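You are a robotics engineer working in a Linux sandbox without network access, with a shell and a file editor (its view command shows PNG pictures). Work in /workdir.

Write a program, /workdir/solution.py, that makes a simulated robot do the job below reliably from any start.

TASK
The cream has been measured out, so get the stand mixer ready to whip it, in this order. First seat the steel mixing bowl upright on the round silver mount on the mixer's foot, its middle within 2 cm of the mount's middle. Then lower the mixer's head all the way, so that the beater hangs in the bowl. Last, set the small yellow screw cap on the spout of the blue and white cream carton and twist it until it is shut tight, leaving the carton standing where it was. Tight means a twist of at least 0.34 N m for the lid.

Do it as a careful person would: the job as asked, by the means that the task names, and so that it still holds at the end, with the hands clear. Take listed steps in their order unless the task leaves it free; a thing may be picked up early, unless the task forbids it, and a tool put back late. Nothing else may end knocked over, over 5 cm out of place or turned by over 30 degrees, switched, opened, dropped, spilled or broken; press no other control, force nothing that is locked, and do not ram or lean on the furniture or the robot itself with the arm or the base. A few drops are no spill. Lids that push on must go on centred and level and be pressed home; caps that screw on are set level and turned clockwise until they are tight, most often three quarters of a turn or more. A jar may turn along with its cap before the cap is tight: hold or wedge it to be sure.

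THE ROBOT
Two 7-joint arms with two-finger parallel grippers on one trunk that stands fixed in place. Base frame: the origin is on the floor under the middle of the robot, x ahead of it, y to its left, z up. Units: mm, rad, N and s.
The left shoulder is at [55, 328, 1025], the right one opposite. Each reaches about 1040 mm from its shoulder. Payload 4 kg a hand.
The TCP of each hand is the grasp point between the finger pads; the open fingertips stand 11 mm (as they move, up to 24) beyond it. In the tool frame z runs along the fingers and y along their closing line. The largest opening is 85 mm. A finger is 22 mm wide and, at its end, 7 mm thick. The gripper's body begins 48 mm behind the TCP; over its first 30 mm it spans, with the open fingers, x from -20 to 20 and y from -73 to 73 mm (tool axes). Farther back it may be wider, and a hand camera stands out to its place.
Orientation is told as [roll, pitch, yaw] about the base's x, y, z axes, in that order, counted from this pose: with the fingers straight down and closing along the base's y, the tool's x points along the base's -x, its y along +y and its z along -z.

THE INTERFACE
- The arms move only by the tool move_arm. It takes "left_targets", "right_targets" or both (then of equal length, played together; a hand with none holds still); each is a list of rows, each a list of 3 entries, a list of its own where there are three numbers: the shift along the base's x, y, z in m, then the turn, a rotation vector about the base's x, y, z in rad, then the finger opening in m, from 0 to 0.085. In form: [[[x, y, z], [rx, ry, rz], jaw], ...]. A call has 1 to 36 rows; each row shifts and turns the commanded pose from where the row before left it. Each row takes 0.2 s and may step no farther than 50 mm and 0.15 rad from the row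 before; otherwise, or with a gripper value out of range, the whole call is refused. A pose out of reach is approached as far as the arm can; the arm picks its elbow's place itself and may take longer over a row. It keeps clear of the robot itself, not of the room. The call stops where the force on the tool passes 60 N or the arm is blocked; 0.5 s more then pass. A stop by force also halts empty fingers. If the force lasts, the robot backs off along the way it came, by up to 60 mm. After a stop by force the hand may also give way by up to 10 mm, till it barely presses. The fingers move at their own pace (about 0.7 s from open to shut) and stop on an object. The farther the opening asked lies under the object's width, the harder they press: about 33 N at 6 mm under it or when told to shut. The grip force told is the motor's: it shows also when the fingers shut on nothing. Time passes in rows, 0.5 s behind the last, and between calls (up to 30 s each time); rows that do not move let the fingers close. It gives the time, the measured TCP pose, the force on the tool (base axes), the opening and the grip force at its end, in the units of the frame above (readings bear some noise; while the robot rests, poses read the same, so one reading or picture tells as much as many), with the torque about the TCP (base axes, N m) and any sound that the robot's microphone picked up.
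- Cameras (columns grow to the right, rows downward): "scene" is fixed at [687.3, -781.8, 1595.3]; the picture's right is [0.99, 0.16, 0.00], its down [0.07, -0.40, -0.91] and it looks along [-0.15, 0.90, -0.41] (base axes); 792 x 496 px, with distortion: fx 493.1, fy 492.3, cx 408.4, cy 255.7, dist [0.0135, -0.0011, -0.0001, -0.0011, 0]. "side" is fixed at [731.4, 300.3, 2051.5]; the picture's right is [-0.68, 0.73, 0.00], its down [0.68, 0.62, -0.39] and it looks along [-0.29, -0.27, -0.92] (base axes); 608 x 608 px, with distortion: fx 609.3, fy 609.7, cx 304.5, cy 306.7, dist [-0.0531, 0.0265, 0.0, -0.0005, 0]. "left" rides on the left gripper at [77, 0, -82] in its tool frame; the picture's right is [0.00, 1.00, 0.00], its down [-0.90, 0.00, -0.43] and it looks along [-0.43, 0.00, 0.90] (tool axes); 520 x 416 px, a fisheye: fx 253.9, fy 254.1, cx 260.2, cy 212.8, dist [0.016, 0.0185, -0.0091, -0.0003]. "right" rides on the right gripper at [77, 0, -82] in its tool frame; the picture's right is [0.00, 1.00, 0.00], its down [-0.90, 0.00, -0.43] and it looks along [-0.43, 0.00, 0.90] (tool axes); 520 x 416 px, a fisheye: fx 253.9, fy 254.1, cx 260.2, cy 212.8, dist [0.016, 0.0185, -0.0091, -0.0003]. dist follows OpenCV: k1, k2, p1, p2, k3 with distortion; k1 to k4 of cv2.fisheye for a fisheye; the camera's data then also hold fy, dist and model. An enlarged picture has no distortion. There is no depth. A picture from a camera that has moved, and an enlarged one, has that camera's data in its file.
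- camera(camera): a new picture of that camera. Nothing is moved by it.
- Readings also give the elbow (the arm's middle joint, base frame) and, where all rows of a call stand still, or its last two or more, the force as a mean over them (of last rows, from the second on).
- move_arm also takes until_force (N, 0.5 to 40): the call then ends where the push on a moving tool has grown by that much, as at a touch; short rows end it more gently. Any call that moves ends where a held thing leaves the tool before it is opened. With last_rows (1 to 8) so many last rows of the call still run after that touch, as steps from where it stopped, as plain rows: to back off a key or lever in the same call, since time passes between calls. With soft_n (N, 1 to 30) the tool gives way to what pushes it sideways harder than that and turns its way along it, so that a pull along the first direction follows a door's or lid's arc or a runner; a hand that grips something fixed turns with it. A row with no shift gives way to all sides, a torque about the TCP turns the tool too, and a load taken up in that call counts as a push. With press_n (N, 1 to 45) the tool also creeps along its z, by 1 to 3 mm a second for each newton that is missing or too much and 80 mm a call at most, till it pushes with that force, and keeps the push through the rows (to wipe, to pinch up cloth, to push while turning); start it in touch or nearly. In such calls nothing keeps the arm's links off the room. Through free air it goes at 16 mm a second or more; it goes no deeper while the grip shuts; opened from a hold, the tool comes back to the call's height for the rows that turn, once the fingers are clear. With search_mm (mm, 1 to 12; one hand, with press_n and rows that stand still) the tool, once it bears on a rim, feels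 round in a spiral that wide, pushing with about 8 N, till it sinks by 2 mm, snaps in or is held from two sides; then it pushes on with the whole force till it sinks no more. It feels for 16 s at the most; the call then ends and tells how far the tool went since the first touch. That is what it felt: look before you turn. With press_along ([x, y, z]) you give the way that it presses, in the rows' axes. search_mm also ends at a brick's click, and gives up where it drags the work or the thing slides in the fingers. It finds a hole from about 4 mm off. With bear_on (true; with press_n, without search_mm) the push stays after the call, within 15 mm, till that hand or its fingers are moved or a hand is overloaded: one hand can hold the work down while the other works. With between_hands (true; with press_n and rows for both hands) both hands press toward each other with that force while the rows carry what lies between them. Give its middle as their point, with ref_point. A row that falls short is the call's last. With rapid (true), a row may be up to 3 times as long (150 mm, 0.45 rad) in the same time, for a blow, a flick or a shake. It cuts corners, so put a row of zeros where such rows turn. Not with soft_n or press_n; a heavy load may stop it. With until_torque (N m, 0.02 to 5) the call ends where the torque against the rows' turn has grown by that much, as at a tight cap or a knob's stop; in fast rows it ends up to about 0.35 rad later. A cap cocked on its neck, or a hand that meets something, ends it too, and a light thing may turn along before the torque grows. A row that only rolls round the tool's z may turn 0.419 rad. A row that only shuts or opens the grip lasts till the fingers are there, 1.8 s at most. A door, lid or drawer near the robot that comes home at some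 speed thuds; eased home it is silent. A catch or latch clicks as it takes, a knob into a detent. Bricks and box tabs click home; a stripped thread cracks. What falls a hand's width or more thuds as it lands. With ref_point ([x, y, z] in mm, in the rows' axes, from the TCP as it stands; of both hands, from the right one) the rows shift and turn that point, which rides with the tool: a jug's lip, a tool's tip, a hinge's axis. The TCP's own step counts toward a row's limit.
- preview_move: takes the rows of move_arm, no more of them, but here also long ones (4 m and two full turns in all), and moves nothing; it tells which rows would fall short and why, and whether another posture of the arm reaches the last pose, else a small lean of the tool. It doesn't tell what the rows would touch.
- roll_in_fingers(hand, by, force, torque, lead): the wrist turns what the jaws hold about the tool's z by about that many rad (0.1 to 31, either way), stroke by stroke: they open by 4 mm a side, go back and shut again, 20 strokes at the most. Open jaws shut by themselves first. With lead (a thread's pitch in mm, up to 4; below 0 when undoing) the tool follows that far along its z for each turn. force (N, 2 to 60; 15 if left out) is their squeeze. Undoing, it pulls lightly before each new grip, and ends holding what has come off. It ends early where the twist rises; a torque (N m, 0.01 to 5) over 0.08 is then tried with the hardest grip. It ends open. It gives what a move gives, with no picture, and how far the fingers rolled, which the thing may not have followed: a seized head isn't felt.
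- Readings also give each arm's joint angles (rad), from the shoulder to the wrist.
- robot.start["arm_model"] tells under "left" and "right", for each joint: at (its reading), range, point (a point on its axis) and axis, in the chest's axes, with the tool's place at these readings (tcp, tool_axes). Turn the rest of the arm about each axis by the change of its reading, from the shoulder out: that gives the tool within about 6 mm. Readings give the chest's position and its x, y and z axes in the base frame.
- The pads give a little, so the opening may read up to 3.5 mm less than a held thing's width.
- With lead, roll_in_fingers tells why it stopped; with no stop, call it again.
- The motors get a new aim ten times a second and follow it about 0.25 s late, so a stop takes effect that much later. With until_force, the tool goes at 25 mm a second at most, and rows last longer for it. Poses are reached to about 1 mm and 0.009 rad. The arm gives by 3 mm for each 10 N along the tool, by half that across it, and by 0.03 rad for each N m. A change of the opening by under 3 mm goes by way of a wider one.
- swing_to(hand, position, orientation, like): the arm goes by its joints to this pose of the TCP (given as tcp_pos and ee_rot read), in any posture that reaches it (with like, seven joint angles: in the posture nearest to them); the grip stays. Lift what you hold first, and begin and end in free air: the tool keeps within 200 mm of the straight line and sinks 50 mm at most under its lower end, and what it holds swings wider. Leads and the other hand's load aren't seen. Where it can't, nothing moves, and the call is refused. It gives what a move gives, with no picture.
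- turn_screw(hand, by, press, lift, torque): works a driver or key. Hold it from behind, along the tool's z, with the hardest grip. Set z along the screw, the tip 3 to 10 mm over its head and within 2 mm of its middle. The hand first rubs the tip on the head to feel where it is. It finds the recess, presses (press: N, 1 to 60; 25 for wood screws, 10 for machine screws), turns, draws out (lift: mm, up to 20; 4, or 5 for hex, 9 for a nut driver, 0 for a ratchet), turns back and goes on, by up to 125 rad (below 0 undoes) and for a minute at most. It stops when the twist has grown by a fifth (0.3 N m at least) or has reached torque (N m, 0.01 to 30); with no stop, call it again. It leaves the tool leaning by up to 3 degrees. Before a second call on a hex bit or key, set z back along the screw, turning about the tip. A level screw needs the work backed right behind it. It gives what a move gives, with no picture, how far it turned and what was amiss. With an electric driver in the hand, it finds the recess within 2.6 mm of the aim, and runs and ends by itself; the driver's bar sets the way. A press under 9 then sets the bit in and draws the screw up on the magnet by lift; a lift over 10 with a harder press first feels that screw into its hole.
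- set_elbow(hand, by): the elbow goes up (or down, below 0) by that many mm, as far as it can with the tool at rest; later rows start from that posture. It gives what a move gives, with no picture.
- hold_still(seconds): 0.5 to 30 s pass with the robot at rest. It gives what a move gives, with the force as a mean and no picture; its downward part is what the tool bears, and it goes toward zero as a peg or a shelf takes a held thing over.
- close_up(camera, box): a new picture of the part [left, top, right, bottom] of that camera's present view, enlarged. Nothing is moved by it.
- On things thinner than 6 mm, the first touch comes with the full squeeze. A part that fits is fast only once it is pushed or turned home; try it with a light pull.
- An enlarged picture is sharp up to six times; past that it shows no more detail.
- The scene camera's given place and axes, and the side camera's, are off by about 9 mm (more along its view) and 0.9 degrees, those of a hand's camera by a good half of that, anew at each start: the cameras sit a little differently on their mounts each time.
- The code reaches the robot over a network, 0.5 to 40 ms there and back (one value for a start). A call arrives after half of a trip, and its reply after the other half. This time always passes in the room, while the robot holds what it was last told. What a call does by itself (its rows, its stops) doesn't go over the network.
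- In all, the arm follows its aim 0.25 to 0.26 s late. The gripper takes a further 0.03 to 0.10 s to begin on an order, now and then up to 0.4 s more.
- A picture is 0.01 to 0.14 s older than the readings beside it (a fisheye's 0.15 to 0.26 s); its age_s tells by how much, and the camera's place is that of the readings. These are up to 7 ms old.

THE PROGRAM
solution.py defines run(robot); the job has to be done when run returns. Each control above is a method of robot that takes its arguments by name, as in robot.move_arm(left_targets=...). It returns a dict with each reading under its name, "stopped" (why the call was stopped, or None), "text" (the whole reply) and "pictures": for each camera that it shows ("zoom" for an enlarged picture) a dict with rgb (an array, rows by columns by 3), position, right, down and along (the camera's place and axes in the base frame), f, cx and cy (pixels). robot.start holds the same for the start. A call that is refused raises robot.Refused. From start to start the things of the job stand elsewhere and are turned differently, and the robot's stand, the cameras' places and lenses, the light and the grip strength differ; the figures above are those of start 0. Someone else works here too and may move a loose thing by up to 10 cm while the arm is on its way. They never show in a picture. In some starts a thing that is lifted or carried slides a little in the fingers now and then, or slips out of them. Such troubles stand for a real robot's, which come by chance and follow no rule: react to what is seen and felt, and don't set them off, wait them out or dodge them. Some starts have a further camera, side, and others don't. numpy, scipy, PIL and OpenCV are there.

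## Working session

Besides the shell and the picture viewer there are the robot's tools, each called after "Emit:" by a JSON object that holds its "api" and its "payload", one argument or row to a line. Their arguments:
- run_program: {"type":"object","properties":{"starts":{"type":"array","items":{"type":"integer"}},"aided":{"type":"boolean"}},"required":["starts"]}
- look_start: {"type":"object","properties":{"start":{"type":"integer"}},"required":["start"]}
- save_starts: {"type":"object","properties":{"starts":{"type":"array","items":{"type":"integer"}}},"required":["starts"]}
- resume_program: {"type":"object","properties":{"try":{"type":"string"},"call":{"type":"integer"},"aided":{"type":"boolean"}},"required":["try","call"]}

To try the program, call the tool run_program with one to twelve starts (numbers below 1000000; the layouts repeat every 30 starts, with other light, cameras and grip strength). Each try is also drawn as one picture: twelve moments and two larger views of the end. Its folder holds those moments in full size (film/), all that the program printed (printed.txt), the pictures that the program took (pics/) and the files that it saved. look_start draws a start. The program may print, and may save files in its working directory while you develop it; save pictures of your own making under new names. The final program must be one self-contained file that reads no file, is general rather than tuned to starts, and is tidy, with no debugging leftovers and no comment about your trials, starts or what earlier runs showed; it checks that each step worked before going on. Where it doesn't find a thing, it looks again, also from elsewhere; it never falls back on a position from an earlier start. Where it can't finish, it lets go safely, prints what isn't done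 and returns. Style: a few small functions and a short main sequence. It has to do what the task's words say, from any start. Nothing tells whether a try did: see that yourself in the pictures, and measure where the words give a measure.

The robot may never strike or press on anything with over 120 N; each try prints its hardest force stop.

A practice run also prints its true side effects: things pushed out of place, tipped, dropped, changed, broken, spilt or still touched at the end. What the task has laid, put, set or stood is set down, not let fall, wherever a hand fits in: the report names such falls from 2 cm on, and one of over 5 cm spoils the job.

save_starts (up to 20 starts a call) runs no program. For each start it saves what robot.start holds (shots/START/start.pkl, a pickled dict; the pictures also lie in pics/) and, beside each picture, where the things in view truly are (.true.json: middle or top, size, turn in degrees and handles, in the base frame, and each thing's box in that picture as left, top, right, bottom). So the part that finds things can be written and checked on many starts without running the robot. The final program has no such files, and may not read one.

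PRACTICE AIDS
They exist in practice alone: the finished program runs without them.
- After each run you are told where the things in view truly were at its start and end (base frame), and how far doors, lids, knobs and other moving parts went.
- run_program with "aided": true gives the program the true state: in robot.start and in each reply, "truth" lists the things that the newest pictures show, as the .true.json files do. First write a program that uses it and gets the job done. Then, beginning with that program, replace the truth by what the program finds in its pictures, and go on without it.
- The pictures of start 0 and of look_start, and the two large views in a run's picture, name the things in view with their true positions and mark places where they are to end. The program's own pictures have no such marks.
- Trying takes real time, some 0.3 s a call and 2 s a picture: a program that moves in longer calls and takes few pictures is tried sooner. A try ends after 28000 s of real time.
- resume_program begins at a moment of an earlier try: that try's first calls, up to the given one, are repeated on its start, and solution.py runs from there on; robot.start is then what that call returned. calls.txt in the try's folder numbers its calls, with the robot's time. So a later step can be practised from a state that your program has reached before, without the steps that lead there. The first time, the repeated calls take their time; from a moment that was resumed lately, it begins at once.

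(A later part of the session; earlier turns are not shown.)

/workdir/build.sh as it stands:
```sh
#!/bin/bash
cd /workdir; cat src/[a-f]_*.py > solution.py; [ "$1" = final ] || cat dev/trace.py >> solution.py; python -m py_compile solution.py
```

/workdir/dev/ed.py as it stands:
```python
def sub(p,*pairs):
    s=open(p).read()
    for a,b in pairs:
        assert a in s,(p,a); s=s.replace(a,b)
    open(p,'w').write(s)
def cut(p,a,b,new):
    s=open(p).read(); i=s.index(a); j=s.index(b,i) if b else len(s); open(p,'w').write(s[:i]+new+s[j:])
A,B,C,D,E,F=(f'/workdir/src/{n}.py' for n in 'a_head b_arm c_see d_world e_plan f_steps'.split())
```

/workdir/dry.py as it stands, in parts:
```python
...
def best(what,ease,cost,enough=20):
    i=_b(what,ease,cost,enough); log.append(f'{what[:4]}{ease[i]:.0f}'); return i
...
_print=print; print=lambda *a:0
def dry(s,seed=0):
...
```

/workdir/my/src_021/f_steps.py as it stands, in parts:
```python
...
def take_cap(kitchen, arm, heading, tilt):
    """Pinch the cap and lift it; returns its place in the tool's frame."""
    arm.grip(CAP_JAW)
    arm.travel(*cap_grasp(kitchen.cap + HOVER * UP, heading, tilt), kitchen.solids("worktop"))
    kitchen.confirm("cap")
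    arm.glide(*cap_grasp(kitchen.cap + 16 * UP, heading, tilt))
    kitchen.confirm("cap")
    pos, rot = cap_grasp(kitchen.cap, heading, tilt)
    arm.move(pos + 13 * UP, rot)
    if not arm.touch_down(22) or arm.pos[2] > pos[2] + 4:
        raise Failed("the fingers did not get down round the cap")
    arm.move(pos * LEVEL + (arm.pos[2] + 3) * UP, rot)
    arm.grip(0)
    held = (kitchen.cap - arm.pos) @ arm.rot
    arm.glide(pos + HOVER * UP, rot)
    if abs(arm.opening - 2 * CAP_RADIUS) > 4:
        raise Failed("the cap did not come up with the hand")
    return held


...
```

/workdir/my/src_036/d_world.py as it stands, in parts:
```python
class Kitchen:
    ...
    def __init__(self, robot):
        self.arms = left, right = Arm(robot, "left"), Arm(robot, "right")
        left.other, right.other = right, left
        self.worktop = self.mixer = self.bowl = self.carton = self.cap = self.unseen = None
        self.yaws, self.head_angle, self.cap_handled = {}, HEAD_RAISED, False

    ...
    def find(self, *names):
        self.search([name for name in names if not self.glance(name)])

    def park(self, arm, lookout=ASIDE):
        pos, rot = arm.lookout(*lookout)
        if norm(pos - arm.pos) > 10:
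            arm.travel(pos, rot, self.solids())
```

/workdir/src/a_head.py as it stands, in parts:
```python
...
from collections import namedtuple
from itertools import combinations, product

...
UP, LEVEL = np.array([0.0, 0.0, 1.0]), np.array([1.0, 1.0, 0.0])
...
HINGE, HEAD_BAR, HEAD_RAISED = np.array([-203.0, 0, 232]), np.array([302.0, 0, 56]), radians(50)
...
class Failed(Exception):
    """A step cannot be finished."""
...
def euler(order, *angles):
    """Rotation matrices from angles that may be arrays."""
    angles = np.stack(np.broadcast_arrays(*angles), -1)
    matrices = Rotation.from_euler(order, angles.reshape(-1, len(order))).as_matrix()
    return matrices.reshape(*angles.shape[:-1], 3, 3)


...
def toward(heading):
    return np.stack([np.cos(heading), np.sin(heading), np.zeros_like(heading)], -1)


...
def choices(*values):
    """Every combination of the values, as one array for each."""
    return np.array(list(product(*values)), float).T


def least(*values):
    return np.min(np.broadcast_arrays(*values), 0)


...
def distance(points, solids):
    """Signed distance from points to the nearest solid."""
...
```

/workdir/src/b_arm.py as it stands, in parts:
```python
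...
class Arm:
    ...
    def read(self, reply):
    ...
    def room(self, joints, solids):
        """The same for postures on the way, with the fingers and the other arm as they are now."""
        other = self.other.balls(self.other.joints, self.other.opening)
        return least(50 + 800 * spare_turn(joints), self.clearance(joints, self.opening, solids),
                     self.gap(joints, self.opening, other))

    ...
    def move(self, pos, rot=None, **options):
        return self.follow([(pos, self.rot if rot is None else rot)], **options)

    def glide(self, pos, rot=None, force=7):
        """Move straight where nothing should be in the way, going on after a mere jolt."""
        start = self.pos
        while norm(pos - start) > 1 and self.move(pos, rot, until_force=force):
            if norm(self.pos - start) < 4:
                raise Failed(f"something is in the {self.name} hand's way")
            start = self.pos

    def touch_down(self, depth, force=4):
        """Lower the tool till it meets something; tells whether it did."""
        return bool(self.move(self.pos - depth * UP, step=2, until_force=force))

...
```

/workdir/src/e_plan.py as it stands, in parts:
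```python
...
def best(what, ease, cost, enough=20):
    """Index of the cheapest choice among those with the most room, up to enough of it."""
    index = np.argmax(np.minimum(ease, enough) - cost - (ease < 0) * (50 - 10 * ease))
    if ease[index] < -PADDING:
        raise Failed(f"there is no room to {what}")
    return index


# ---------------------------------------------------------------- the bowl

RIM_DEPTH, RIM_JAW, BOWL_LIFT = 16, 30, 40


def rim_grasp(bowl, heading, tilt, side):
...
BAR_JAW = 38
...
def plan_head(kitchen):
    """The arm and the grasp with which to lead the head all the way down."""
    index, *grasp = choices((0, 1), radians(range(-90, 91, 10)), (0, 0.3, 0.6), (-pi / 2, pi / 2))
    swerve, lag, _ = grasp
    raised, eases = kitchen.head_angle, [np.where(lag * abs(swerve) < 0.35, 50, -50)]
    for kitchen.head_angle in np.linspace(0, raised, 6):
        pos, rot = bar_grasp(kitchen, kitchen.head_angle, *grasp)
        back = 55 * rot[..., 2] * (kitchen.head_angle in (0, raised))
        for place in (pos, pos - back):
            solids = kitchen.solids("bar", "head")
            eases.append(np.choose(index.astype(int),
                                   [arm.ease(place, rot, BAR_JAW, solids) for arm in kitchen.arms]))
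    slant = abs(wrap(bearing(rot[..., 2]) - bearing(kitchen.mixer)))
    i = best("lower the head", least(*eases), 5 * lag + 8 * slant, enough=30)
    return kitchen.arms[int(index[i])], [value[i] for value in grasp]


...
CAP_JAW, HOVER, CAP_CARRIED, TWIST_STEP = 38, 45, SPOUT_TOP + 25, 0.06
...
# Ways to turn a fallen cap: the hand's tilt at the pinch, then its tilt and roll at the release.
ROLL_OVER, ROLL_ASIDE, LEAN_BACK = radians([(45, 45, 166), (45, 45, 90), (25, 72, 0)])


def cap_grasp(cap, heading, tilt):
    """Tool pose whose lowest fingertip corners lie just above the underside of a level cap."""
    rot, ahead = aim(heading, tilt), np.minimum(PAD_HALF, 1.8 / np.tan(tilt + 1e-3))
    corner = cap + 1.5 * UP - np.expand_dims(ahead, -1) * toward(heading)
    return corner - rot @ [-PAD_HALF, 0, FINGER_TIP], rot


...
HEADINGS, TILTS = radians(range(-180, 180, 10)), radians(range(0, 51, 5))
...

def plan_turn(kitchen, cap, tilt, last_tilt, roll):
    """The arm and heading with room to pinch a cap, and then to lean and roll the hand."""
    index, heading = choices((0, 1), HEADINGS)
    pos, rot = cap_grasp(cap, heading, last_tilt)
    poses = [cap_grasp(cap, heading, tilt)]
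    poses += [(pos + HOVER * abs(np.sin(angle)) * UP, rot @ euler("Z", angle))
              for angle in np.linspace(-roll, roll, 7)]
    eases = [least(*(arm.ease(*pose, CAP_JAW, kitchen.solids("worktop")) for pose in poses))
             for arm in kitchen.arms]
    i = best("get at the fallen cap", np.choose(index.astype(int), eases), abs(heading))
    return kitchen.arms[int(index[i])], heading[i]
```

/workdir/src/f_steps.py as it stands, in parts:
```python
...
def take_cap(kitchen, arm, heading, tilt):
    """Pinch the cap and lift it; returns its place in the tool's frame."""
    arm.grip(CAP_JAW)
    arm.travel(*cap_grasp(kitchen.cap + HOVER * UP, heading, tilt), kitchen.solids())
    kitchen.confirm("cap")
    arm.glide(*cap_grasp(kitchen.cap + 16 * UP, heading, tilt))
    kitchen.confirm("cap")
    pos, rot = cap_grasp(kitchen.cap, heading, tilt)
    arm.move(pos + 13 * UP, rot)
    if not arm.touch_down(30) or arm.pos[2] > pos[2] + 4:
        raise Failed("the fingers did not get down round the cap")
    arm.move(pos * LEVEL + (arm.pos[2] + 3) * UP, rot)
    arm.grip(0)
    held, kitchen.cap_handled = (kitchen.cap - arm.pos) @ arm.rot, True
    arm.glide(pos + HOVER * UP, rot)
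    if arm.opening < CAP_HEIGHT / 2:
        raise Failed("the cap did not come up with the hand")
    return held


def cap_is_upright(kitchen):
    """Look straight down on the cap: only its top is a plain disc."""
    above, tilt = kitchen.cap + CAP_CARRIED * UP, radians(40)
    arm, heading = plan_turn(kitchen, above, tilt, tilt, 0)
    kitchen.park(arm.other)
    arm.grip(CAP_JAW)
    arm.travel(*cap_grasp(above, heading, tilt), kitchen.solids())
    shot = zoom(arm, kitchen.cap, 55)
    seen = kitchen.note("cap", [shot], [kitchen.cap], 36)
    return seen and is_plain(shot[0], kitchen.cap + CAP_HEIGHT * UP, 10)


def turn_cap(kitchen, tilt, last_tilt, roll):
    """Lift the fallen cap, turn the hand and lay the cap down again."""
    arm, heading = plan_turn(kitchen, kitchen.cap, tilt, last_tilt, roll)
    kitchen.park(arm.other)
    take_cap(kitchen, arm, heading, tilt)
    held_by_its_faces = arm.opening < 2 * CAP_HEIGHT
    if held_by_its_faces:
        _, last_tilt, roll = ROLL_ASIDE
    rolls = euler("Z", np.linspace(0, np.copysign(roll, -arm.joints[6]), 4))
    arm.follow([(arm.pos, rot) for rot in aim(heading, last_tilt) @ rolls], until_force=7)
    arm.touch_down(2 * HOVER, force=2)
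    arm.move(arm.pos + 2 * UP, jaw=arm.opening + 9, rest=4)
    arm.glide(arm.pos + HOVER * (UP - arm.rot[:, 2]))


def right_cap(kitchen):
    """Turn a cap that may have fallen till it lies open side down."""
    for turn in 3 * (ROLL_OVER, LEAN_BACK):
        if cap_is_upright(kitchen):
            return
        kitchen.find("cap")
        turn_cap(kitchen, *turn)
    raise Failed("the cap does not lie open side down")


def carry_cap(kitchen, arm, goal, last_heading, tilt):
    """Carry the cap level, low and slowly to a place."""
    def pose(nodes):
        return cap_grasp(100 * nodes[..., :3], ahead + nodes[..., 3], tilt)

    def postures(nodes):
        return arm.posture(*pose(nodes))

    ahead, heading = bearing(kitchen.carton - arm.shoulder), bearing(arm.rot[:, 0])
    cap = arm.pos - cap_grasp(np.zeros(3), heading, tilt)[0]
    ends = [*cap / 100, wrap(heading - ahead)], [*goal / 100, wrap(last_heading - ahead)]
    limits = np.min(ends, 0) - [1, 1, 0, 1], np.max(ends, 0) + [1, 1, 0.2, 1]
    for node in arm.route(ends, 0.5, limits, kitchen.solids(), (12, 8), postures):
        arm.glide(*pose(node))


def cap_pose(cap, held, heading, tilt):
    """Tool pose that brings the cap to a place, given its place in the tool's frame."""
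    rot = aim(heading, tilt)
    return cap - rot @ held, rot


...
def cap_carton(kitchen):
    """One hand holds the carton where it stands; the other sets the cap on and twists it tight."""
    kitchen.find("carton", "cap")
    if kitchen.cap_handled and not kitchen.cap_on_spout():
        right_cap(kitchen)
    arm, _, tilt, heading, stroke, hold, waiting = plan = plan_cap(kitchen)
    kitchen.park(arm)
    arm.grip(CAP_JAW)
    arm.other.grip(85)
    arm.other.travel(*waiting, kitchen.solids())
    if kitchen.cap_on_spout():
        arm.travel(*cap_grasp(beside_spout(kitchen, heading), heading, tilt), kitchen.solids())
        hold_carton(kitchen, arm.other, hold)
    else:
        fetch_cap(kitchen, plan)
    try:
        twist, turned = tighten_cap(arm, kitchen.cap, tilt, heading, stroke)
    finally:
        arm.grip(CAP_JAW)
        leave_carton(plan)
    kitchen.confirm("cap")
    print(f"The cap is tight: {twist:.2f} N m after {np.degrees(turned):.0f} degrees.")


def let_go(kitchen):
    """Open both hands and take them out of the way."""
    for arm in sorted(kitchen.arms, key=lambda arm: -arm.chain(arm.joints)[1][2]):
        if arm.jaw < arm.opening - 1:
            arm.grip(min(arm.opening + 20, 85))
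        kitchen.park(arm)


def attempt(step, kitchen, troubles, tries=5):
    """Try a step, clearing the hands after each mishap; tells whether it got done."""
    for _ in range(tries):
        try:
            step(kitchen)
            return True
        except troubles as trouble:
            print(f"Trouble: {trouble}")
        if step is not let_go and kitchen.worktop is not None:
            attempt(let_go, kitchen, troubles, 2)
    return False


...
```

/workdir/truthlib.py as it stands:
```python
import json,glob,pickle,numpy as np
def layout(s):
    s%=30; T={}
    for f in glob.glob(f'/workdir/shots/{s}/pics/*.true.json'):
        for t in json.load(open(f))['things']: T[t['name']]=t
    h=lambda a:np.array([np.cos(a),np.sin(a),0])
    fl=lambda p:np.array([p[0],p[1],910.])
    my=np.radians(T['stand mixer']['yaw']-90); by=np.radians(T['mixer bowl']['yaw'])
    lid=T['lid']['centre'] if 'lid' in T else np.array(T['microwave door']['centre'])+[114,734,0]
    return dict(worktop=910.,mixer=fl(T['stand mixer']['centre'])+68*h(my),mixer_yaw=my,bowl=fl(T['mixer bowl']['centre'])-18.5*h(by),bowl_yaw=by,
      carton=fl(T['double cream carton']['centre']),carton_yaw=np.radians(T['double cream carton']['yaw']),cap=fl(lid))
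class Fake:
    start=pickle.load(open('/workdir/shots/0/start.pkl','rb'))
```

View /workdir/my/zooms.png

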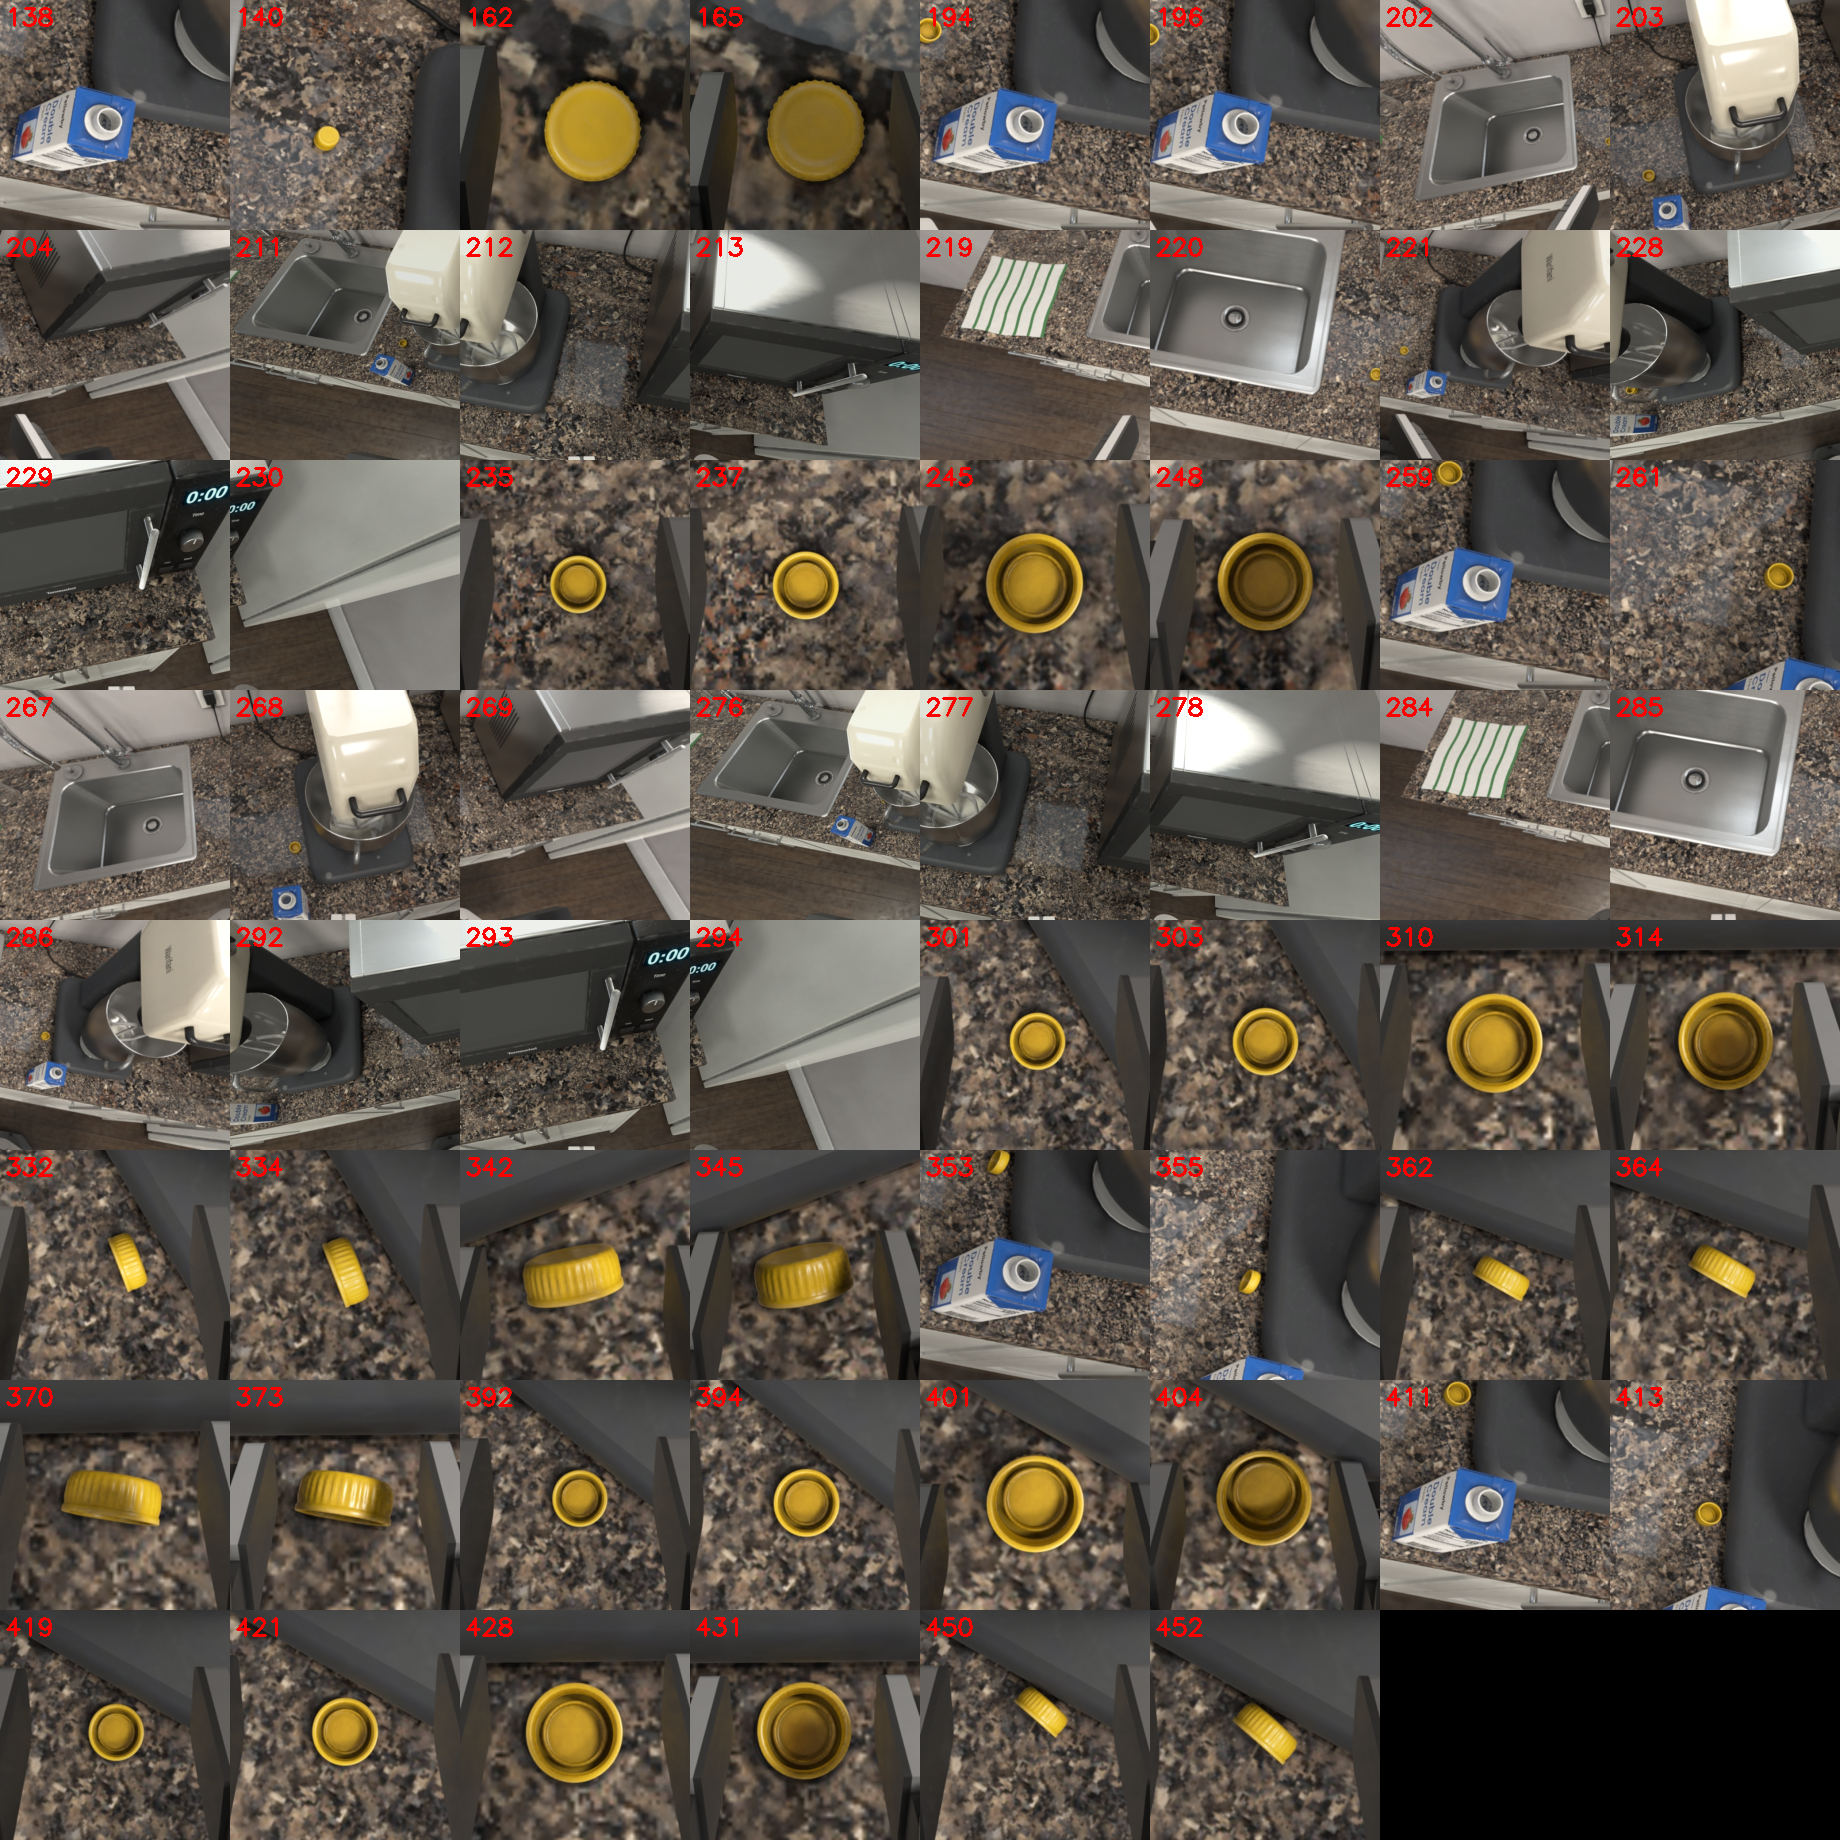

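```bash
cd /workdir && python - <<'EOF'
exec(open('dev/ed.py').read())
sub(E,('''        raise Failed(f"there is no room to {what}")
    return index
''','''        raise Failed(f"there is no room to {what}")
    return index


def ease_by_arm(kitchen, index, poses, jaw, solids):
    """The least room over a series of poses, for the arm that each choice names."""
    eases = [least(*(arm.ease(*pose, jaw, solids) for pose in poses)) for arm in kitchen.arms]
    return np.choose(index.astype(int), eases)
'''),
('''        for place in (pos, pos - back):
            solids = kitchen.solids("bar", "head")
            eases.append(np.choose(index.astype(int),
                                   [arm.ease(place, rot, BAR_JAW, solids) for arm in kitchen.arms]))
''','''        poses = (pos, rot), (pos - back, rot)
        eases.append(ease_by_arm(kitchen, index, poses, BAR_JAW, kitchen.solids("bar", "head")))
'''))
cut(E,'''    eases = [least(*(arm.ease(*pose, CAP_JAW, kitchen.solids("worktop"))''',None,'''    ease = ease_by_arm(kitchen, index, poses, CAP_JAW, kitchen.solids("worktop"))
    i = best("turn the fallen cap", ease, abs(heading))
    return kitchen.arms[int(index[i])], heading[i]


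def plan_shift(kitchen):
    """The arm, a free spot toward where the cap first lay, and the grasp to take it there."""
    cap, first, solids = kitchen.cap, kitchen.cap_taken_from[0], kitchen.solids("worktop")
    spots = np.r_[np.linspace(cap, first, 10), first + 60 * toward(HEADINGS)]
    spot = spots[best("lay the cap down", distance(spots, solids), norm(spots, axis=1) / 20, 70)]
    index, heading, tilt = choices((0, 1), HEADINGS, TILTS)
    poses = [cap_grasp(place, heading, tilt) for place in (cap, cap + HOVER * UP, spot)]
    ease = ease_by_arm(kitchen, index, poses, CAP_JAW, solids)
    i = best("get at the fallen cap", ease, abs(heading))
    return kitchen.arms[int(index[i])], spot, heading[i], tilt[i]


''')
sub(D,("self.yaws, self.head_angle, self.cap_handled = {}, HEAD_RAISED, False","self.yaws, self.head_angle, self.cap_taken_from = {}, HEAD_RAISED, []"))
s=open(F).read(); i=s.index('def carry_cap'); j=s.index('def cap_pose'); carry=s[i:j]; s=s[:i]+s[j:]
s=s.replace('def cap_is_upright',carry+'''def lay_cap_down(arm):
    arm.touch_down(2 * HOVER, force=2)
    arm.move(arm.pos + 2 * UP, jaw=arm.opening + 9, rest=4)
    arm.glide(arm.pos + HOVER * (UP - arm.rot[:, 2]))


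def shift_cap(kitchen):
    """Take a cap that lies close to something to where the hands have room."""
    arm, spot, *grasp = plan_shift(kitchen)
    kitchen.park(arm.other)
    take_cap(kitchen, arm, *grasp)
    carry_cap(kitchen, arm, spot + HOVER * UP, *grasp)
    lay_cap_down(arm)
    kitchen.cap = spot


def cap_is_upright''')
open(F,'w').write(s)
sub(F,('''until_force=7)
    arm.touch_down(2 * HOVER, force=2)
    arm.move(arm.pos + 2 * UP, jaw=arm.opening + 9, rest=4)
    arm.glide(arm.pos + HOVER * (UP - arm.rot[:, 2]))
''','''until_force=7)
    lay_cap_down(arm)
'''),
('''    held, kitchen.cap_handled = (kitchen.cap - arm.pos) @ arm.rot, True
''','''    held = (kitchen.cap - arm.pos) @ arm.rot
    kitchen.cap_taken_from.append(kitchen.cap)
'''),
("if kitchen.cap_handled and","if kitchen.cap_taken_from and"),
('''        if cap_is_upright(kitchen):
''','''        if distance(kitchen.cap, kitchen.solids("worktop")) < 50:
            shift_cap(kitchen)
        if cap_is_upright(kitchen):
'''),
('till it lies open side down."""','till it lies in the clear, open side down."""'),
("troubles, tries=5)","troubles, tries=8)"))
EOF
cat > dev/falls.py <<'EOF'
import sys; AA=sys.argv[1:]; sys.argv=['x']
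exec(open('/workdir/dry.py').read().split("if __name__")[0])
from collections import Counter
C=Counter(); rng=np.random.default_rng(int(AA[0]))
def ok(f):
    try: f(); return ''
    except Failed as e: return str(e)[17:]
def turns(k):
    plan_turn(k,k.cap+CAP_CARRIED*UP,.7,.7,0); a,h=plan_turn(k,k.cap,*ROLL_OVER); plan_turn(k,k.cap+10*toward(h),*LEAN_BACK)
for s in map(int,AA):
    dry(s); k=K; first=layout(s)['cap']; k.cap_taken_from=[first]; ax=euler('Z',layout(s)['bowl_yaw']-pi/2); n=0
    while n<12:
        p=first+rng.random()*(k.carton-first)+rng.normal(0,45,3)*LEVEL; w=(p-first)@ax+[720,240,0]; d=distance(p,k.solids('worktop'))
        if d<13 or w[0]<410 or w[1]>335: continue
        n+=1; k.cap=p; old=ok(lambda:turns(k)); let_go(k)
        new=(ok(lambda:shift_cap(k)) if d<50 else '') or ok(lambda:turns(k))
        C['old '+old]+=1; C['new '+new]+=1
        if new: _print('  X',s,p[:2],f'{d:.0f}',k.cap[:2],'carton',k.carton[:2],new,'| old:',old)
_print('  X',C)
EOF
export OMP_NUM_THREADS=1 OPENBLAS_NUM_THREADS=1 PYTHONPATH=$PYTHONPATH:.; (python dev/falls.py $(seq 0 14) > my/f1.txt & python dev/falls.py $(seq 15 29) > my/f2.txt; wait); grep -h X my/f1.txt my/f2.txt; awk 'length>100' src/*.py
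```

```text
  X 4 [814. 184.] 23 [814. 184.] carton [781. 233.] to get at the fallen cap | old: to turn the fallen cap
  X 4 [790. 140.] 53 [790. 140.] carton [781. 233.] to turn the fallen cap | old: to turn the fallen cap
  X 4 [806. 138.] 51 [806. 138.] carton [781. 233.] to turn the fallen cap | old: to turn the fallen cap
  X 4 [781. 185.] 19 [781. 185.] carton [781. 233.] to get at the fallen cap | old: to turn the fallen cap
  X 5 [471. 222.] 29 [471. 222.] carton [509. 266.]  no clear way | old: 
  X 5 [451. 220.] 45 [451. 220.] carton [509. 266.] no clear way | old: 
  X 6 [751. 209.] 62 [751. 209.] carton [657. 221.] to turn the fallen cap | old: to turn the fallen cap
  X 6 [743. 180.] 66 [743. 180.] carton [657. 221.] to turn the fallen cap | old: to turn the fallen cap
  X 6 [777. 156.] 64 [777. 156.] carton [657. 221.] to turn the fallen cap | old: to turn the fallen cap
  X 7 [878. 125.] 83 [878. 125.] carton [802. 227.] to turn the fallen cap | old: to turn the fallen cap
  X 7 [851. 212.] 20 [851. 212.] carton [802. 227.] to get at the fallen cap | old: to turn the fallen cap
  X 7 [861. 201.] 34 [861. 201.] carton [802. 227.] to get at the fallen cap | old: to turn the fallen cap
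  X 8 [740. 205.] 14 [740. 205.] carton [679. 280.] to get at the fallen cap | old: to turn the fallen cap
  X 8 [733. 211.] 20 [733. 211.] carton [679. 280.] to get at the fallen cap | old: to turn the fallen cap
  X 8 [803. 248.] 55 [803. 248.] carton [679. 280.] to turn the fallen cap | old: to turn the fallen cap
  X 8 [743. 268.] 36 [743. 268.] carton [679. 280.] to get at the fallen cap | old: to turn the fallen cap
  X 8 [728. 221.] 30 [728. 221.] carton [679. 280.] to get at the fallen cap | old: to turn the fallen cap
  X 8 [735. 246.] 32 [735. 246.] carton [679. 280.] to get at the fallen cap | old: to turn the fallen cap
  X 8 [731. 210.] 19 [731. 210.] carton [679. 280.] to get at the fallen cap | old: to turn the fallen cap
  X 8 [716. 213.] 22 [716. 213.] carton [679. 280.] to get at the fallen cap | old: to turn the fallen cap
  X 9 [766. 156.] 64 [766. 156.] carton [676. 269.] to turn the fallen cap | old: to turn the fallen cap
  X 9 [763. 239.] 53 [763. 239.] carton [676. 269.] to turn the fallen cap | old: to turn the fallen cap
  X 11 [649. 113.] 19 [649. 113.] carton [611. 155.] to get at the fallen cap | old: to turn the fallen cap
  X 11 [662. 110.] 18 [662. 110.] carton [611. 155.] to get at the fallen cap | old: to turn the fallen cap
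  X 11 [664. 111.] 19 [664. 111.] carton [611. 155.] to get at the fallen cap | old: to turn the fallen cap
  X 11 [620. 113.] 14 [620. 113.] carton [611. 155.] to get at the fallen cap | old: to turn the fallen cap
  X 11 [650. 114.] 19 [650. 114.] carton [611. 155.] to get at the fallen cap | old: to turn the fallen cap
  X 12 [674. 209.] 17 [761. 180.] carton [683. 263.] to turn the fallen cap | old: to turn the fallen cap
  X 12 [735. 212.] 40 [761. 180.] carton [683. 263.] to turn the fallen cap | old: to turn the fallen cap
  X 12 [767. 181.] 83 [767. 181.] carton [683. 263.] to turn the fallen cap | old: to turn the fallen cap
  X 12 [770. 255.] 49 [761. 180.] carton [683. 263.] to turn the fallen cap | old: to turn the fallen cap
  X 12 [694. 127.] 35 [761. 180.] carton [683. 263.] to turn the fallen cap | old: 
  X 12 [726. 217.] 32 [726. 217.] carton [683. 263.] to get at the fallen cap | old: to turn the fallen cap
  X 12 [732. 136.] 44 [761. 180.] carton [683. 263.] to turn the fallen cap | old: to turn the fallen cap
  X 12 [698. 196.] 38 [761. 180.] carton [683. 263.] to turn the fallen cap | old: to turn the fallen cap
  X Counter({'new ': 145, 'old ': 106, 'old to turn the fallen cap': 74, 'new to get at the fallen cap': 17, 'new to turn the fallen cap': 16, 'new  no clear way': 1, 'new no clear way': 1})
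  X 19 [586. 127.] 35 [586. 127.] carton [617. 192.] no clear way | old: to turn the fallen cap
  X 19 [700. 162.] 51 [700. 162.] carton [617. 192.] to turn the fallen cap | old: to turn the fallen cap
  X 22 [790. 259.] 32 [790. 259.] carton [729. 255.] to get at the fallen cap | old: to turn the fallen cap
  X 23 [789. 201.] 58 [789. 201.] carton [707. 234.] to turn the fallen cap | old: to turn the fallen cap
  X 23 [707. 182.] 16 [795. 188.] carton [707. 234.] to turn the fallen cap | old: to turn the fallen cap
  X 23 [853. 166.] 74 [853. 166.] carton [707. 234.] to turn the fallen cap | old: to turn the fallen cap
  X 23 [756. 219.] 21 [756. 219.] carton [707. 234.] to get at the fallen cap | old: to turn the fallen cap
  X 23 [883. 122.] 30 [820. 190.] carton [707. 234.] to turn the fallen cap | old: to turn the fallen cap
  X 23 [829. 190.] 98 [829. 190.] carton [707. 234.] to turn the fallen cap | old: to turn the fallen cap
  X 23 [767. 211.] 34 [767. 211.] carton [707. 234.] to get at the fallen cap | old: to turn the fallen cap
  X 23 [822. 127.] 35 [821. 162.] carton [707. 234.] to turn the fallen cap | old: to turn the fallen cap
  X 23 [720. 167.] 29 [798. 185.] carton [707. 234.] to turn the fallen cap | old: to turn the fallen cap
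  X 23 [738. 171.] 32 [793. 184.] carton [707. 234.] to turn the fallen cap | old: to turn the fallen cap
  X 23 [804. 130.] 38 [813. 163.] carton [707. 234.] to turn the fallen cap | old: to turn the fallen cap
  X 23 [836. 158.] 66 [836. 158.] carton [707. 234.] to turn the fallen cap | old: to turn the fallen cap
  X 25 [706. 165.] 55 [706. 165.] carton [713. 249.] to turn the fallen cap | old: to turn the fallen cap
  X 25 [800. 216.] 63 [800. 216.] carton [713. 249.] to turn the fallen cap | old: to turn the fallen cap
  X 25 [758. 241.] 17 [758. 241.] carton [713. 249.] to get at the fallen cap | old: to turn the fallen cap
  X 26 [610. 166.] 16 [610. 166.] carton [565. 172.] to get at the fallen cap | old: to turn the fallen cap
  X 28 [488. 230.] 13 [488. 230.] carton [463. 266.] to get at the fallen cap | old: to turn the fallen cap
  X Counter({'new ': 160, 'old ': 129, 'old to turn the fallen cap': 51, 'new to turn the fallen cap': 13, 'new to get at the fallen cap': 6, 'new no clear way': 1})
```

```bash
cd /workdir && python - <<'EOF'
import cv2
cv2.imwrite('my/f365.png',cv2.imread('runs/048_start365/film.png')[:400])
EOF
sed -n 44,135p runs/048_start365/calls.txt | awk '{printf "%s:%s:%s ", $1,$2,substr($4,1,2)}'
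```

```text
44:72.1:cl 45:73.8:mo 46:76.2:sw 47:78.5:sw 48:81.8:mo 49:82.8:ho 50:82.8:cl 51:85.6:mo 52:88.3:mo 53:89.8:mo 54:93.1:mo 55:94.2:mo 56:96.6:mo 57:100.7:mo 58:102.9:sw 59:106.3:mo 60:109.2:sw 61:111.2:sw 62:112.2:ho 63:112.2:cl 64:113.2:ho 65:113.2:cl 66:115.5:sw 67:117.5:sw 68:119.4:sw 69:121.4:sw 70:122.4:ho 71:122.4:cl 72:122.4:cl 73:122.5:cl 74:125.3:sw 75:127.2:sw 76:129.2:sw 77:131.3:sw 78:132.3:ho 79:132.3:cl 80:132.4:cl 81:132.4:cl 82:134.6:sw 83:136.5:sw 84:138.5:sw 85:140.5:sw 86:141.5:ho 87:141.5:cl 88:141.5:cl 89:141.6:cl 90:143.9:sw 91:146.0:sw 92:147.8:sw 93:149.7:sw 94:150.7:ho 95:150.7:cl 96:150.7:cl 97:150.7:cl 98:157.6:sw 99:159.5:mo 100:162.2:sw 101:164.8:sw 102:168.1:mo 103:169.1:ho 104:169.1:cl 105:171.8:mo 106:174.5:mo 107:176.0:mo 108:179.3:mo 109:180.4:mo 110:181.5:mo 111:183.9:mo 112:186.2:mo 113:189.2:mo 114:191.6:sw 115:193.7:mo 116:197.0:mo 117:199.3:sw 118:202.2:sw 119:203.2:ho 120:203.2:cl 121:204.2:ho 122:204.2:cl 123:206.5:sw 124:208.2:mo 125:211.1:sw 126:213.1:sw 127:216.4:mo 128:217.4:ho 129:217.4:cl 130:220.2:mo 131:222.8:mo 132:224.3:mo 133:227.6:mo 134:228.8:mo 135:232.6:mo 
```

View /workdir/my/f365.png

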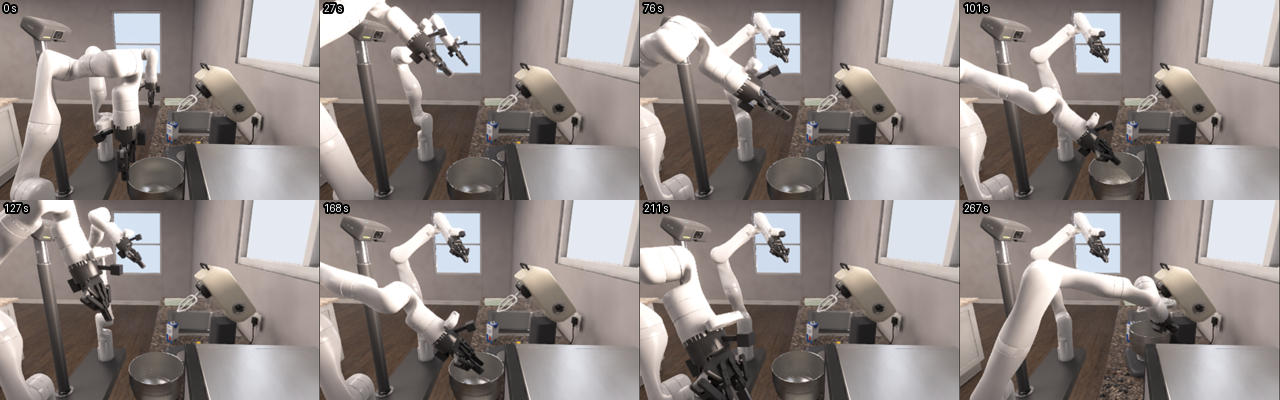

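```bash
cd /workdir && python - <<'EOF'
exec(open('dev/ed.py').read())
cut(E,'def plan_turn(',None,'''def plan_turn(kitchen, cap, tilt, last_tilt, roll, spare=0):
    """The arm and heading with room to pinch a cap, and then to lean and roll the hand."""
    index, heading = choices((0, 1), HEADINGS)
    pos, rot = cap_grasp(cap, heading, last_tilt)
    poses = [cap_grasp(cap, heading, tilt)]
    poses += [(pos + HOVER * abs(np.sin(angle)) * UP, rot @ euler("Z", angle))
              for angle in np.linspace(-roll, roll, 7)]
    ease = ease_by_arm(kitchen, index, poses, CAP_JAW, kitchen.solids("worktop"))
    i = best("turn the fallen cap", ease - spare, abs(heading))
    return kitchen.arms[int(index[i])], heading[i]


def in_the_clear(kitchen, cap, turn, spare=0):
    """Whether a cap can be turned at a place, and then topple without meeting anything."""
    try:
        return (distance(cap, kitchen.solids("worktop")) > 35 + 2 * spare
                and bool(plan_turn(kitchen, cap, *turn, spare)))
    except Failed:
        return False


def free_spot(kitchen):
    """A place with room to turn the cap, amid places where the worktop is known to be."""
    front = kitchen.mixer + 100 * toward(kitchen.yaws["mixer"])
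    known = np.array([kitchen.cap, kitchen.cap_taken_from[0], kitchen.carton, front])
    spots = np.array([np.mean(some, 0) for some in combinations_with_replacement(known, 9)])
    for spare, spot in product((10, 0), spots[np.argsort(norm(spots - kitchen.cap, axis=1))]):
        if in_the_clear(kitchen, spot, ROLL_OVER, spare):
            return spot
    raise Failed("there is no room to turn the fallen cap")


def plan_shift(kitchen, spot):
    """The arm, heading and tilt with which to take the cap to a spot."""
    index, heading, tilt = choices((0, 1), HEADINGS, TILTS)
    poses = [cap_grasp(cap, heading, tilt) for cap in (kitchen.cap, kitchen.cap + HOVER * UP, spot)]
    ease = ease_by_arm(kitchen, index, poses, CAP_JAW, kitchen.solids("worktop"))
    i = best("get at the fallen cap", ease, abs(heading))
    return kitchen.arms[int(index[i])], heading[i], tilt[i]


''')
sub(A,("from itertools import combinations, product","from itertools import combinations, combinations_with_replacement, product"))
cut(F,'def shift_cap','def cap_is_upright','''def shift_cap(kitchen, spot):
    arm, *grasp = plan_shift(kitchen, spot)
    kitchen.park(arm.other)
    take_cap(kitchen, arm, *grasp)
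    try:
        carry_cap(kitchen, arm, spot + HOVER * UP, *grasp)
    finally:
        lay_cap_down(arm)
    kitchen.cap = spot


''')
sub(F,('''        if distance(kitchen.cap, kitchen.solids("worktop")) < 50:
            shift_cap(kitchen)
''',''),('''        kitchen.find("cap")
        turn_cap''','''        kitchen.find("cap")
        if not in_the_clear(kitchen, kitchen.cap, turn):
            shift_cap(kitchen, free_spot(kitchen))
        turn_cap'''),('till it lies in the clear, open side down."""','till it lies open side down."""'))
EOF
python - <<'EOF'
s=open('/workdir/dev/falls.py').read()
s=s.replace("new=(ok(lambda:shift_cap(k)) if d<50 else '')","new=ok(lambda:plan_turn(k,k.cap+CAP_CARRIED*UP,.7,.7,0)).replace('turn','look') or (ok(lambda:shift_cap(k,free_spot(k))).replace('turn','spot') if not in_the_clear(k,p,ROLL_OVER) else '')")
open('/workdir/dev/falls.py','w').write(s)
EOF
export OMP_NUM_THREADS=1 OPENBLAS_NUM_THREADS=1 PYTHONPATH=$PYTHONPATH:.; time (python dev/falls.py $(seq 0 14) > my/f1.txt & python dev/falls.py $(seq 15 29) > my/f2.txt; wait); grep -h X my/f1.txt my/f2.txt | grep -v "\] to get at" | sed 's/ the fallen cap//g'; awk 'length>100' src/*.py
```

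```text
  X 0 [650. 234.] 38 [682. 214.] carton [599. 285.] to turn | old: to turn
  X 0 [647. 225.] 40 [682. 212.] carton [599. 285.] to turn | old: to turn
  X 0 [643. 221.] 40 [681. 211.] carton [599. 285.] to turn | old: to turn
  X 4 [808. 127.] 40 [808. 127.] carton [781. 233.] to turn | old: to turn
  X 4 [773. 170.] 33 [771. 147.] carton [781. 233.] to turn | old: to turn
  X 4 [790. 140.] 53 [790. 140.] carton [781. 233.] to turn | old: to turn
  X 4 [758. 107.] 20 [766. 142.] carton [781. 233.] to turn | old: to turn
  X 4 [806. 138.] 51 [806. 138.] carton [781. 233.] to turn | old: to turn
  X 5 [537. 214.] 28 [596. 224.] carton [509. 266.] to turn | old: to turn
  X 5 [536. 208.] 32 [593. 229.] carton [509. 266.] to turn | old: to turn
  X 6 [751. 209.] 62 [751. 209.] carton [657. 221.] to turn | old: to turn
  X 6 [658. 150.] 36 [658. 150.] carton [657. 221.] to turn | old: to turn
  X 6 [653. 175.] 14 [649. 152.] carton [657. 221.] to turn | old: to turn
  X 7 [829. 158.] 36 [829. 158.] carton [802. 227.] to turn | old: to turn
  X 7 [878. 125.] 83 [878. 125.] carton [802. 227.] to turn | old: to turn
  X 8 [760. 283.] 49 [760. 283.] carton [679. 280.] to spot | old: to turn
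  X 8 [740. 205.] 14 [740. 205.] carton [679. 280.] to spot | old: to turn
  X 8 [733. 211.] 20 [733. 211.] carton [679. 280.] to spot | old: to turn
  X 8 [743. 268.] 36 [743. 268.] carton [679. 280.] to spot | old: to turn
  X 8 [670. 330.] 18 [670. 330.] carton [679. 280.] to spot | old: to turn
  X 8 [728. 221.] 30 [728. 221.] carton [679. 280.] to spot | old: to turn
  X 8 [735. 246.] 32 [735. 246.] carton [679. 280.] to spot | old: to turn
  X 8 [731. 210.] 19 [731. 210.] carton [679. 280.] to spot | old: to turn
  X 8 [716. 213.] 22 [716. 213.] carton [679. 280.] to spot | old: to turn
  X 9 [703. 198.] 47 [703. 198.] carton [676. 269.] to turn | old: to turn
  X 11 [649. 113.] 19 [649. 113.] carton [611. 155.] to spot | old: to turn
  X 11 [674. 131.] 29 [674. 131.] carton [611. 155.] to spot | old: to turn
  X 11 [662. 110.] 18 [662. 110.] carton [611. 155.] to spot | old: to turn
  X 11 [667. 197.] 34 [667. 197.] carton [611. 155.] to spot | old: 
  X 11 [664. 111.] 19 [664. 111.] carton [611. 155.] to spot | old: to turn
  X 11 [620. 113.] 14 [620. 113.] carton [611. 155.] to spot | old: to turn
  X 11 [707. 113.] 21 [686. 128.] carton [611. 155.] to turn | old: to turn
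  X 11 [692. 143.] 49 [692. 143.] carton [611. 155.] to turn | old: to turn
  X 11 [618. 205.] 19 [618. 205.] carton [611. 155.] to spot | old: to turn
  X 11 [650. 114.] 19 [650. 114.] carton [611. 155.] to spot | old: to turn
  X 11 [677. 132.] 33 [677. 132.] carton [611. 155.] to spot | old: to turn
  X 12 [770. 255.] 49 [770. 255.] carton [683. 263.] to turn | old: to turn
  X 13 [615. 332.] 34 [634. 308.] carton [547. 318.] to turn | old: to turn
  X 13 [623. 308.] 48 [623. 308.] carton [547. 318.] to turn | old: to turn
  X Counter({'new ': 137, 'old ': 106, 'old to turn': 74, 'new to turn': 21, 'new to spot': 18, 'new to get at': 4})
  X 16 [618. 189.] 36 [618. 189.] carton [561. 223.] to turn | old: to turn
  X 16 [599. 184.] 21 [639. 187.] carton [561. 223.] to turn | old: to turn
  X 16 [642. 215.] 49 [642. 215.] carton [561. 223.] to turn | old: to turn
  X 19 [700. 162.] 51 [700. 162.] carton [617. 192.] to turn | old: to turn
  X 22 [721. 177.] 49 [721. 177.] carton [729. 255.] to turn | old: to turn
  X 23 [707. 182.] 16 [697. 164.] carton [707. 234.] to turn | old: to turn
  X 23 [883. 122.] 30 [876. 129.] carton [707. 234.] to turn | old: to turn
  X 23 [829. 190.] 98 [719. 131.] carton [707. 234.] to turn | old: to turn
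  X 23 [822. 127.] 35 [726. 140.] carton [707. 234.] to turn | old: to turn
  X 23 [720. 167.] 29 [714. 158.] carton [707. 234.] to turn | old: to turn
  X 23 [738. 171.] 32 [716. 159.] carton [707. 234.] to turn | old: to turn
  X 23 [804. 130.] 38 [720. 141.] carton [707. 234.] to turn | old: to turn
  X 23 [836. 158.] 66 [836. 158.] carton [707. 234.] no clear way | old: to turn
  X 25 [706. 165.] 55 [706. 165.] carton [713. 249.] to turn | old: to turn
  X 25 [760. 176.] 47 [760. 176.] carton [713. 249.] to turn | old: to turn
  X 26 [634. 182.] 41 [634. 182.] carton [565. 172.] to turn | old: to turn
  X 29 [668. 248.] 47 [668. 248.] carton [605. 295.] to turn | old: to turn
  X Counter({'new ': 154, 'old ': 129, 'old to turn': 51, 'new to turn': 16, 'new to get at': 9, 'new no clear way': 1})
real	7m48.483s
user	14m26.655s
sys	0m5.148s
```

```bash
cd /workdir && python - <<'EOF'
exec(open('dev/ed.py').read())
cut(E,'def plan_turn(','def plan_shift','''def plan_turn(kitchen, cap, turns=RIGHTING, spare=0):
    """The arm and heading with room to pinch a cap, and then to lean and roll the hand."""
    (index, heading), poses = choices((0, 1), HEADINGS), []
    for tilt, last_tilt, roll in turns:
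        pos, rot = cap_grasp(cap, heading, last_tilt)
        poses.append(cap_grasp(cap, heading, tilt))
        poses += [(pos + HOVER * abs(np.sin(angle)) * UP, rot @ euler("Z", angle))
                  for angle in np.unique(np.linspace(-roll, roll, 7))]
    ease = ease_by_arm(kitchen, index, poses, CAP_JAW, kitchen.solids("worktop"))
    i = best("turn the fallen cap", ease - spare, abs(heading))
    return kitchen.arms[int(index[i])], heading[i]


def in_the_clear(kitchen, cap, spare=0):
    """Whether a cap can be turned at a place, and then topple without meeting anything."""
    try:
        return (distance(cap, kitchen.solids("worktop")) > 30 + 2 * spare
                and bool(plan_turn(kitchen, cap, spare=spare)))
    except Failed:
        return False


def free_spot(kitchen):
    """The nearest place with room to turn the cap, amid places where the worktop is known to be."""
    first, front = kitchen.cap_taken_from[0], kitchen.mixer + 100 * toward(kitchen.yaws["mixer"])
    blends = combinations_with_replacement([kitchen.cap, kitchen.carton, first, front], 9)
    spots = np.r_[np.mean(list(blends), 1), first + 60 * toward(HEADINGS[::2])]
    for spare, spot in product((12, 3), spots[np.argsort(norm(spots - kitchen.cap, axis=1))]):
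        if in_the_clear(kitchen, spot, spare):
            return spot
    raise Failed("there is no room to turn the fallen cap")


''')
sub(E,("(25, 72, 0)])\n","(25, 72, 0)])\nRIGHTING = ROLL_OVER, LEAN_BACK\n"))
sub(F,("plan_turn(kitchen, above, tilt, tilt, 0)","plan_turn(kitchen, above, [(tilt, tilt, 0)])"),
("plan_turn(kitchen, kitchen.cap, tilt, last_tilt, roll)","plan_turn(kitchen, kitchen.cap)"),
("3 * (ROLL_OVER, LEAN_BACK)","3 * RIGHTING"),("in_the_clear(kitchen, kitchen.cap, turn)","in_the_clear(kitchen, kitchen.cap)"))
s=open('/workdir/dev/falls.py').read()
s=s.replace("plan_turn(k,k.cap+CAP_CARRIED*UP,.7,.7,0); a,h=plan_turn(k,k.cap,*ROLL_OVER); plan_turn(k,k.cap+10*toward(h),*LEAN_BACK)","plan_turn(k,k.cap)").replace(",.7,.7,0)",",[(.7,.7,0)])").replace("in_the_clear(k,p,ROLL_OVER)","in_the_clear(k,p)")
open('/workdir/dev/falls.py','w').write(s)
EOF
export OMP_NUM_THREADS=1 OPENBLAS_NUM_THREADS=1 PYTHONPATH=$PYTHONPATH:.; time (python dev/falls.py $(seq 0 14) > my/f1.txt & python dev/falls.py $(seq 15 29) > my/f2.txt; wait); grep -h X my/f1.txt my/f2.txt | grep -v "\] to get at" | sed 's/ the fallen cap//g; s/| old.*//; s/carton \[[^]]*\]//'; awk 'length>100' src/*.py
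```

```text
  X 5 [471. 222.] 29 [471. 222.]   no clear way 
  X 6 [658. 150.] 36 [658. 150.]  no clear way 
  X 6 [653. 175.] 14 [653. 175.]  no clear way 
  X Counter({'new ': 160, 'old ': 109, 'old to turn': 71, 'new to get at': 17, 'new no clear way': 2, 'new  no clear way': 1})
  X Counter({'new ': 173, 'old ': 141, 'old to turn': 39, 'new to get at': 7})
real	7m54.520s
user	15m29.544s
sys	0m5.500s
```

```bash
cd /workdir && sed -i "s/_wrap('plan_turn',.*/_wrap('plan_turn',lambda r,k,c,*a:f'{r[0].name} {_D(r[1])} {c} {len(a)}'); _wrap('plan_shift',lambda r,k,s:f'{r[0].name} {_D(r[1:])} {k.cap} to {s}')/" dev/trace.py && ./build.sh
```

```text
(no output)
```

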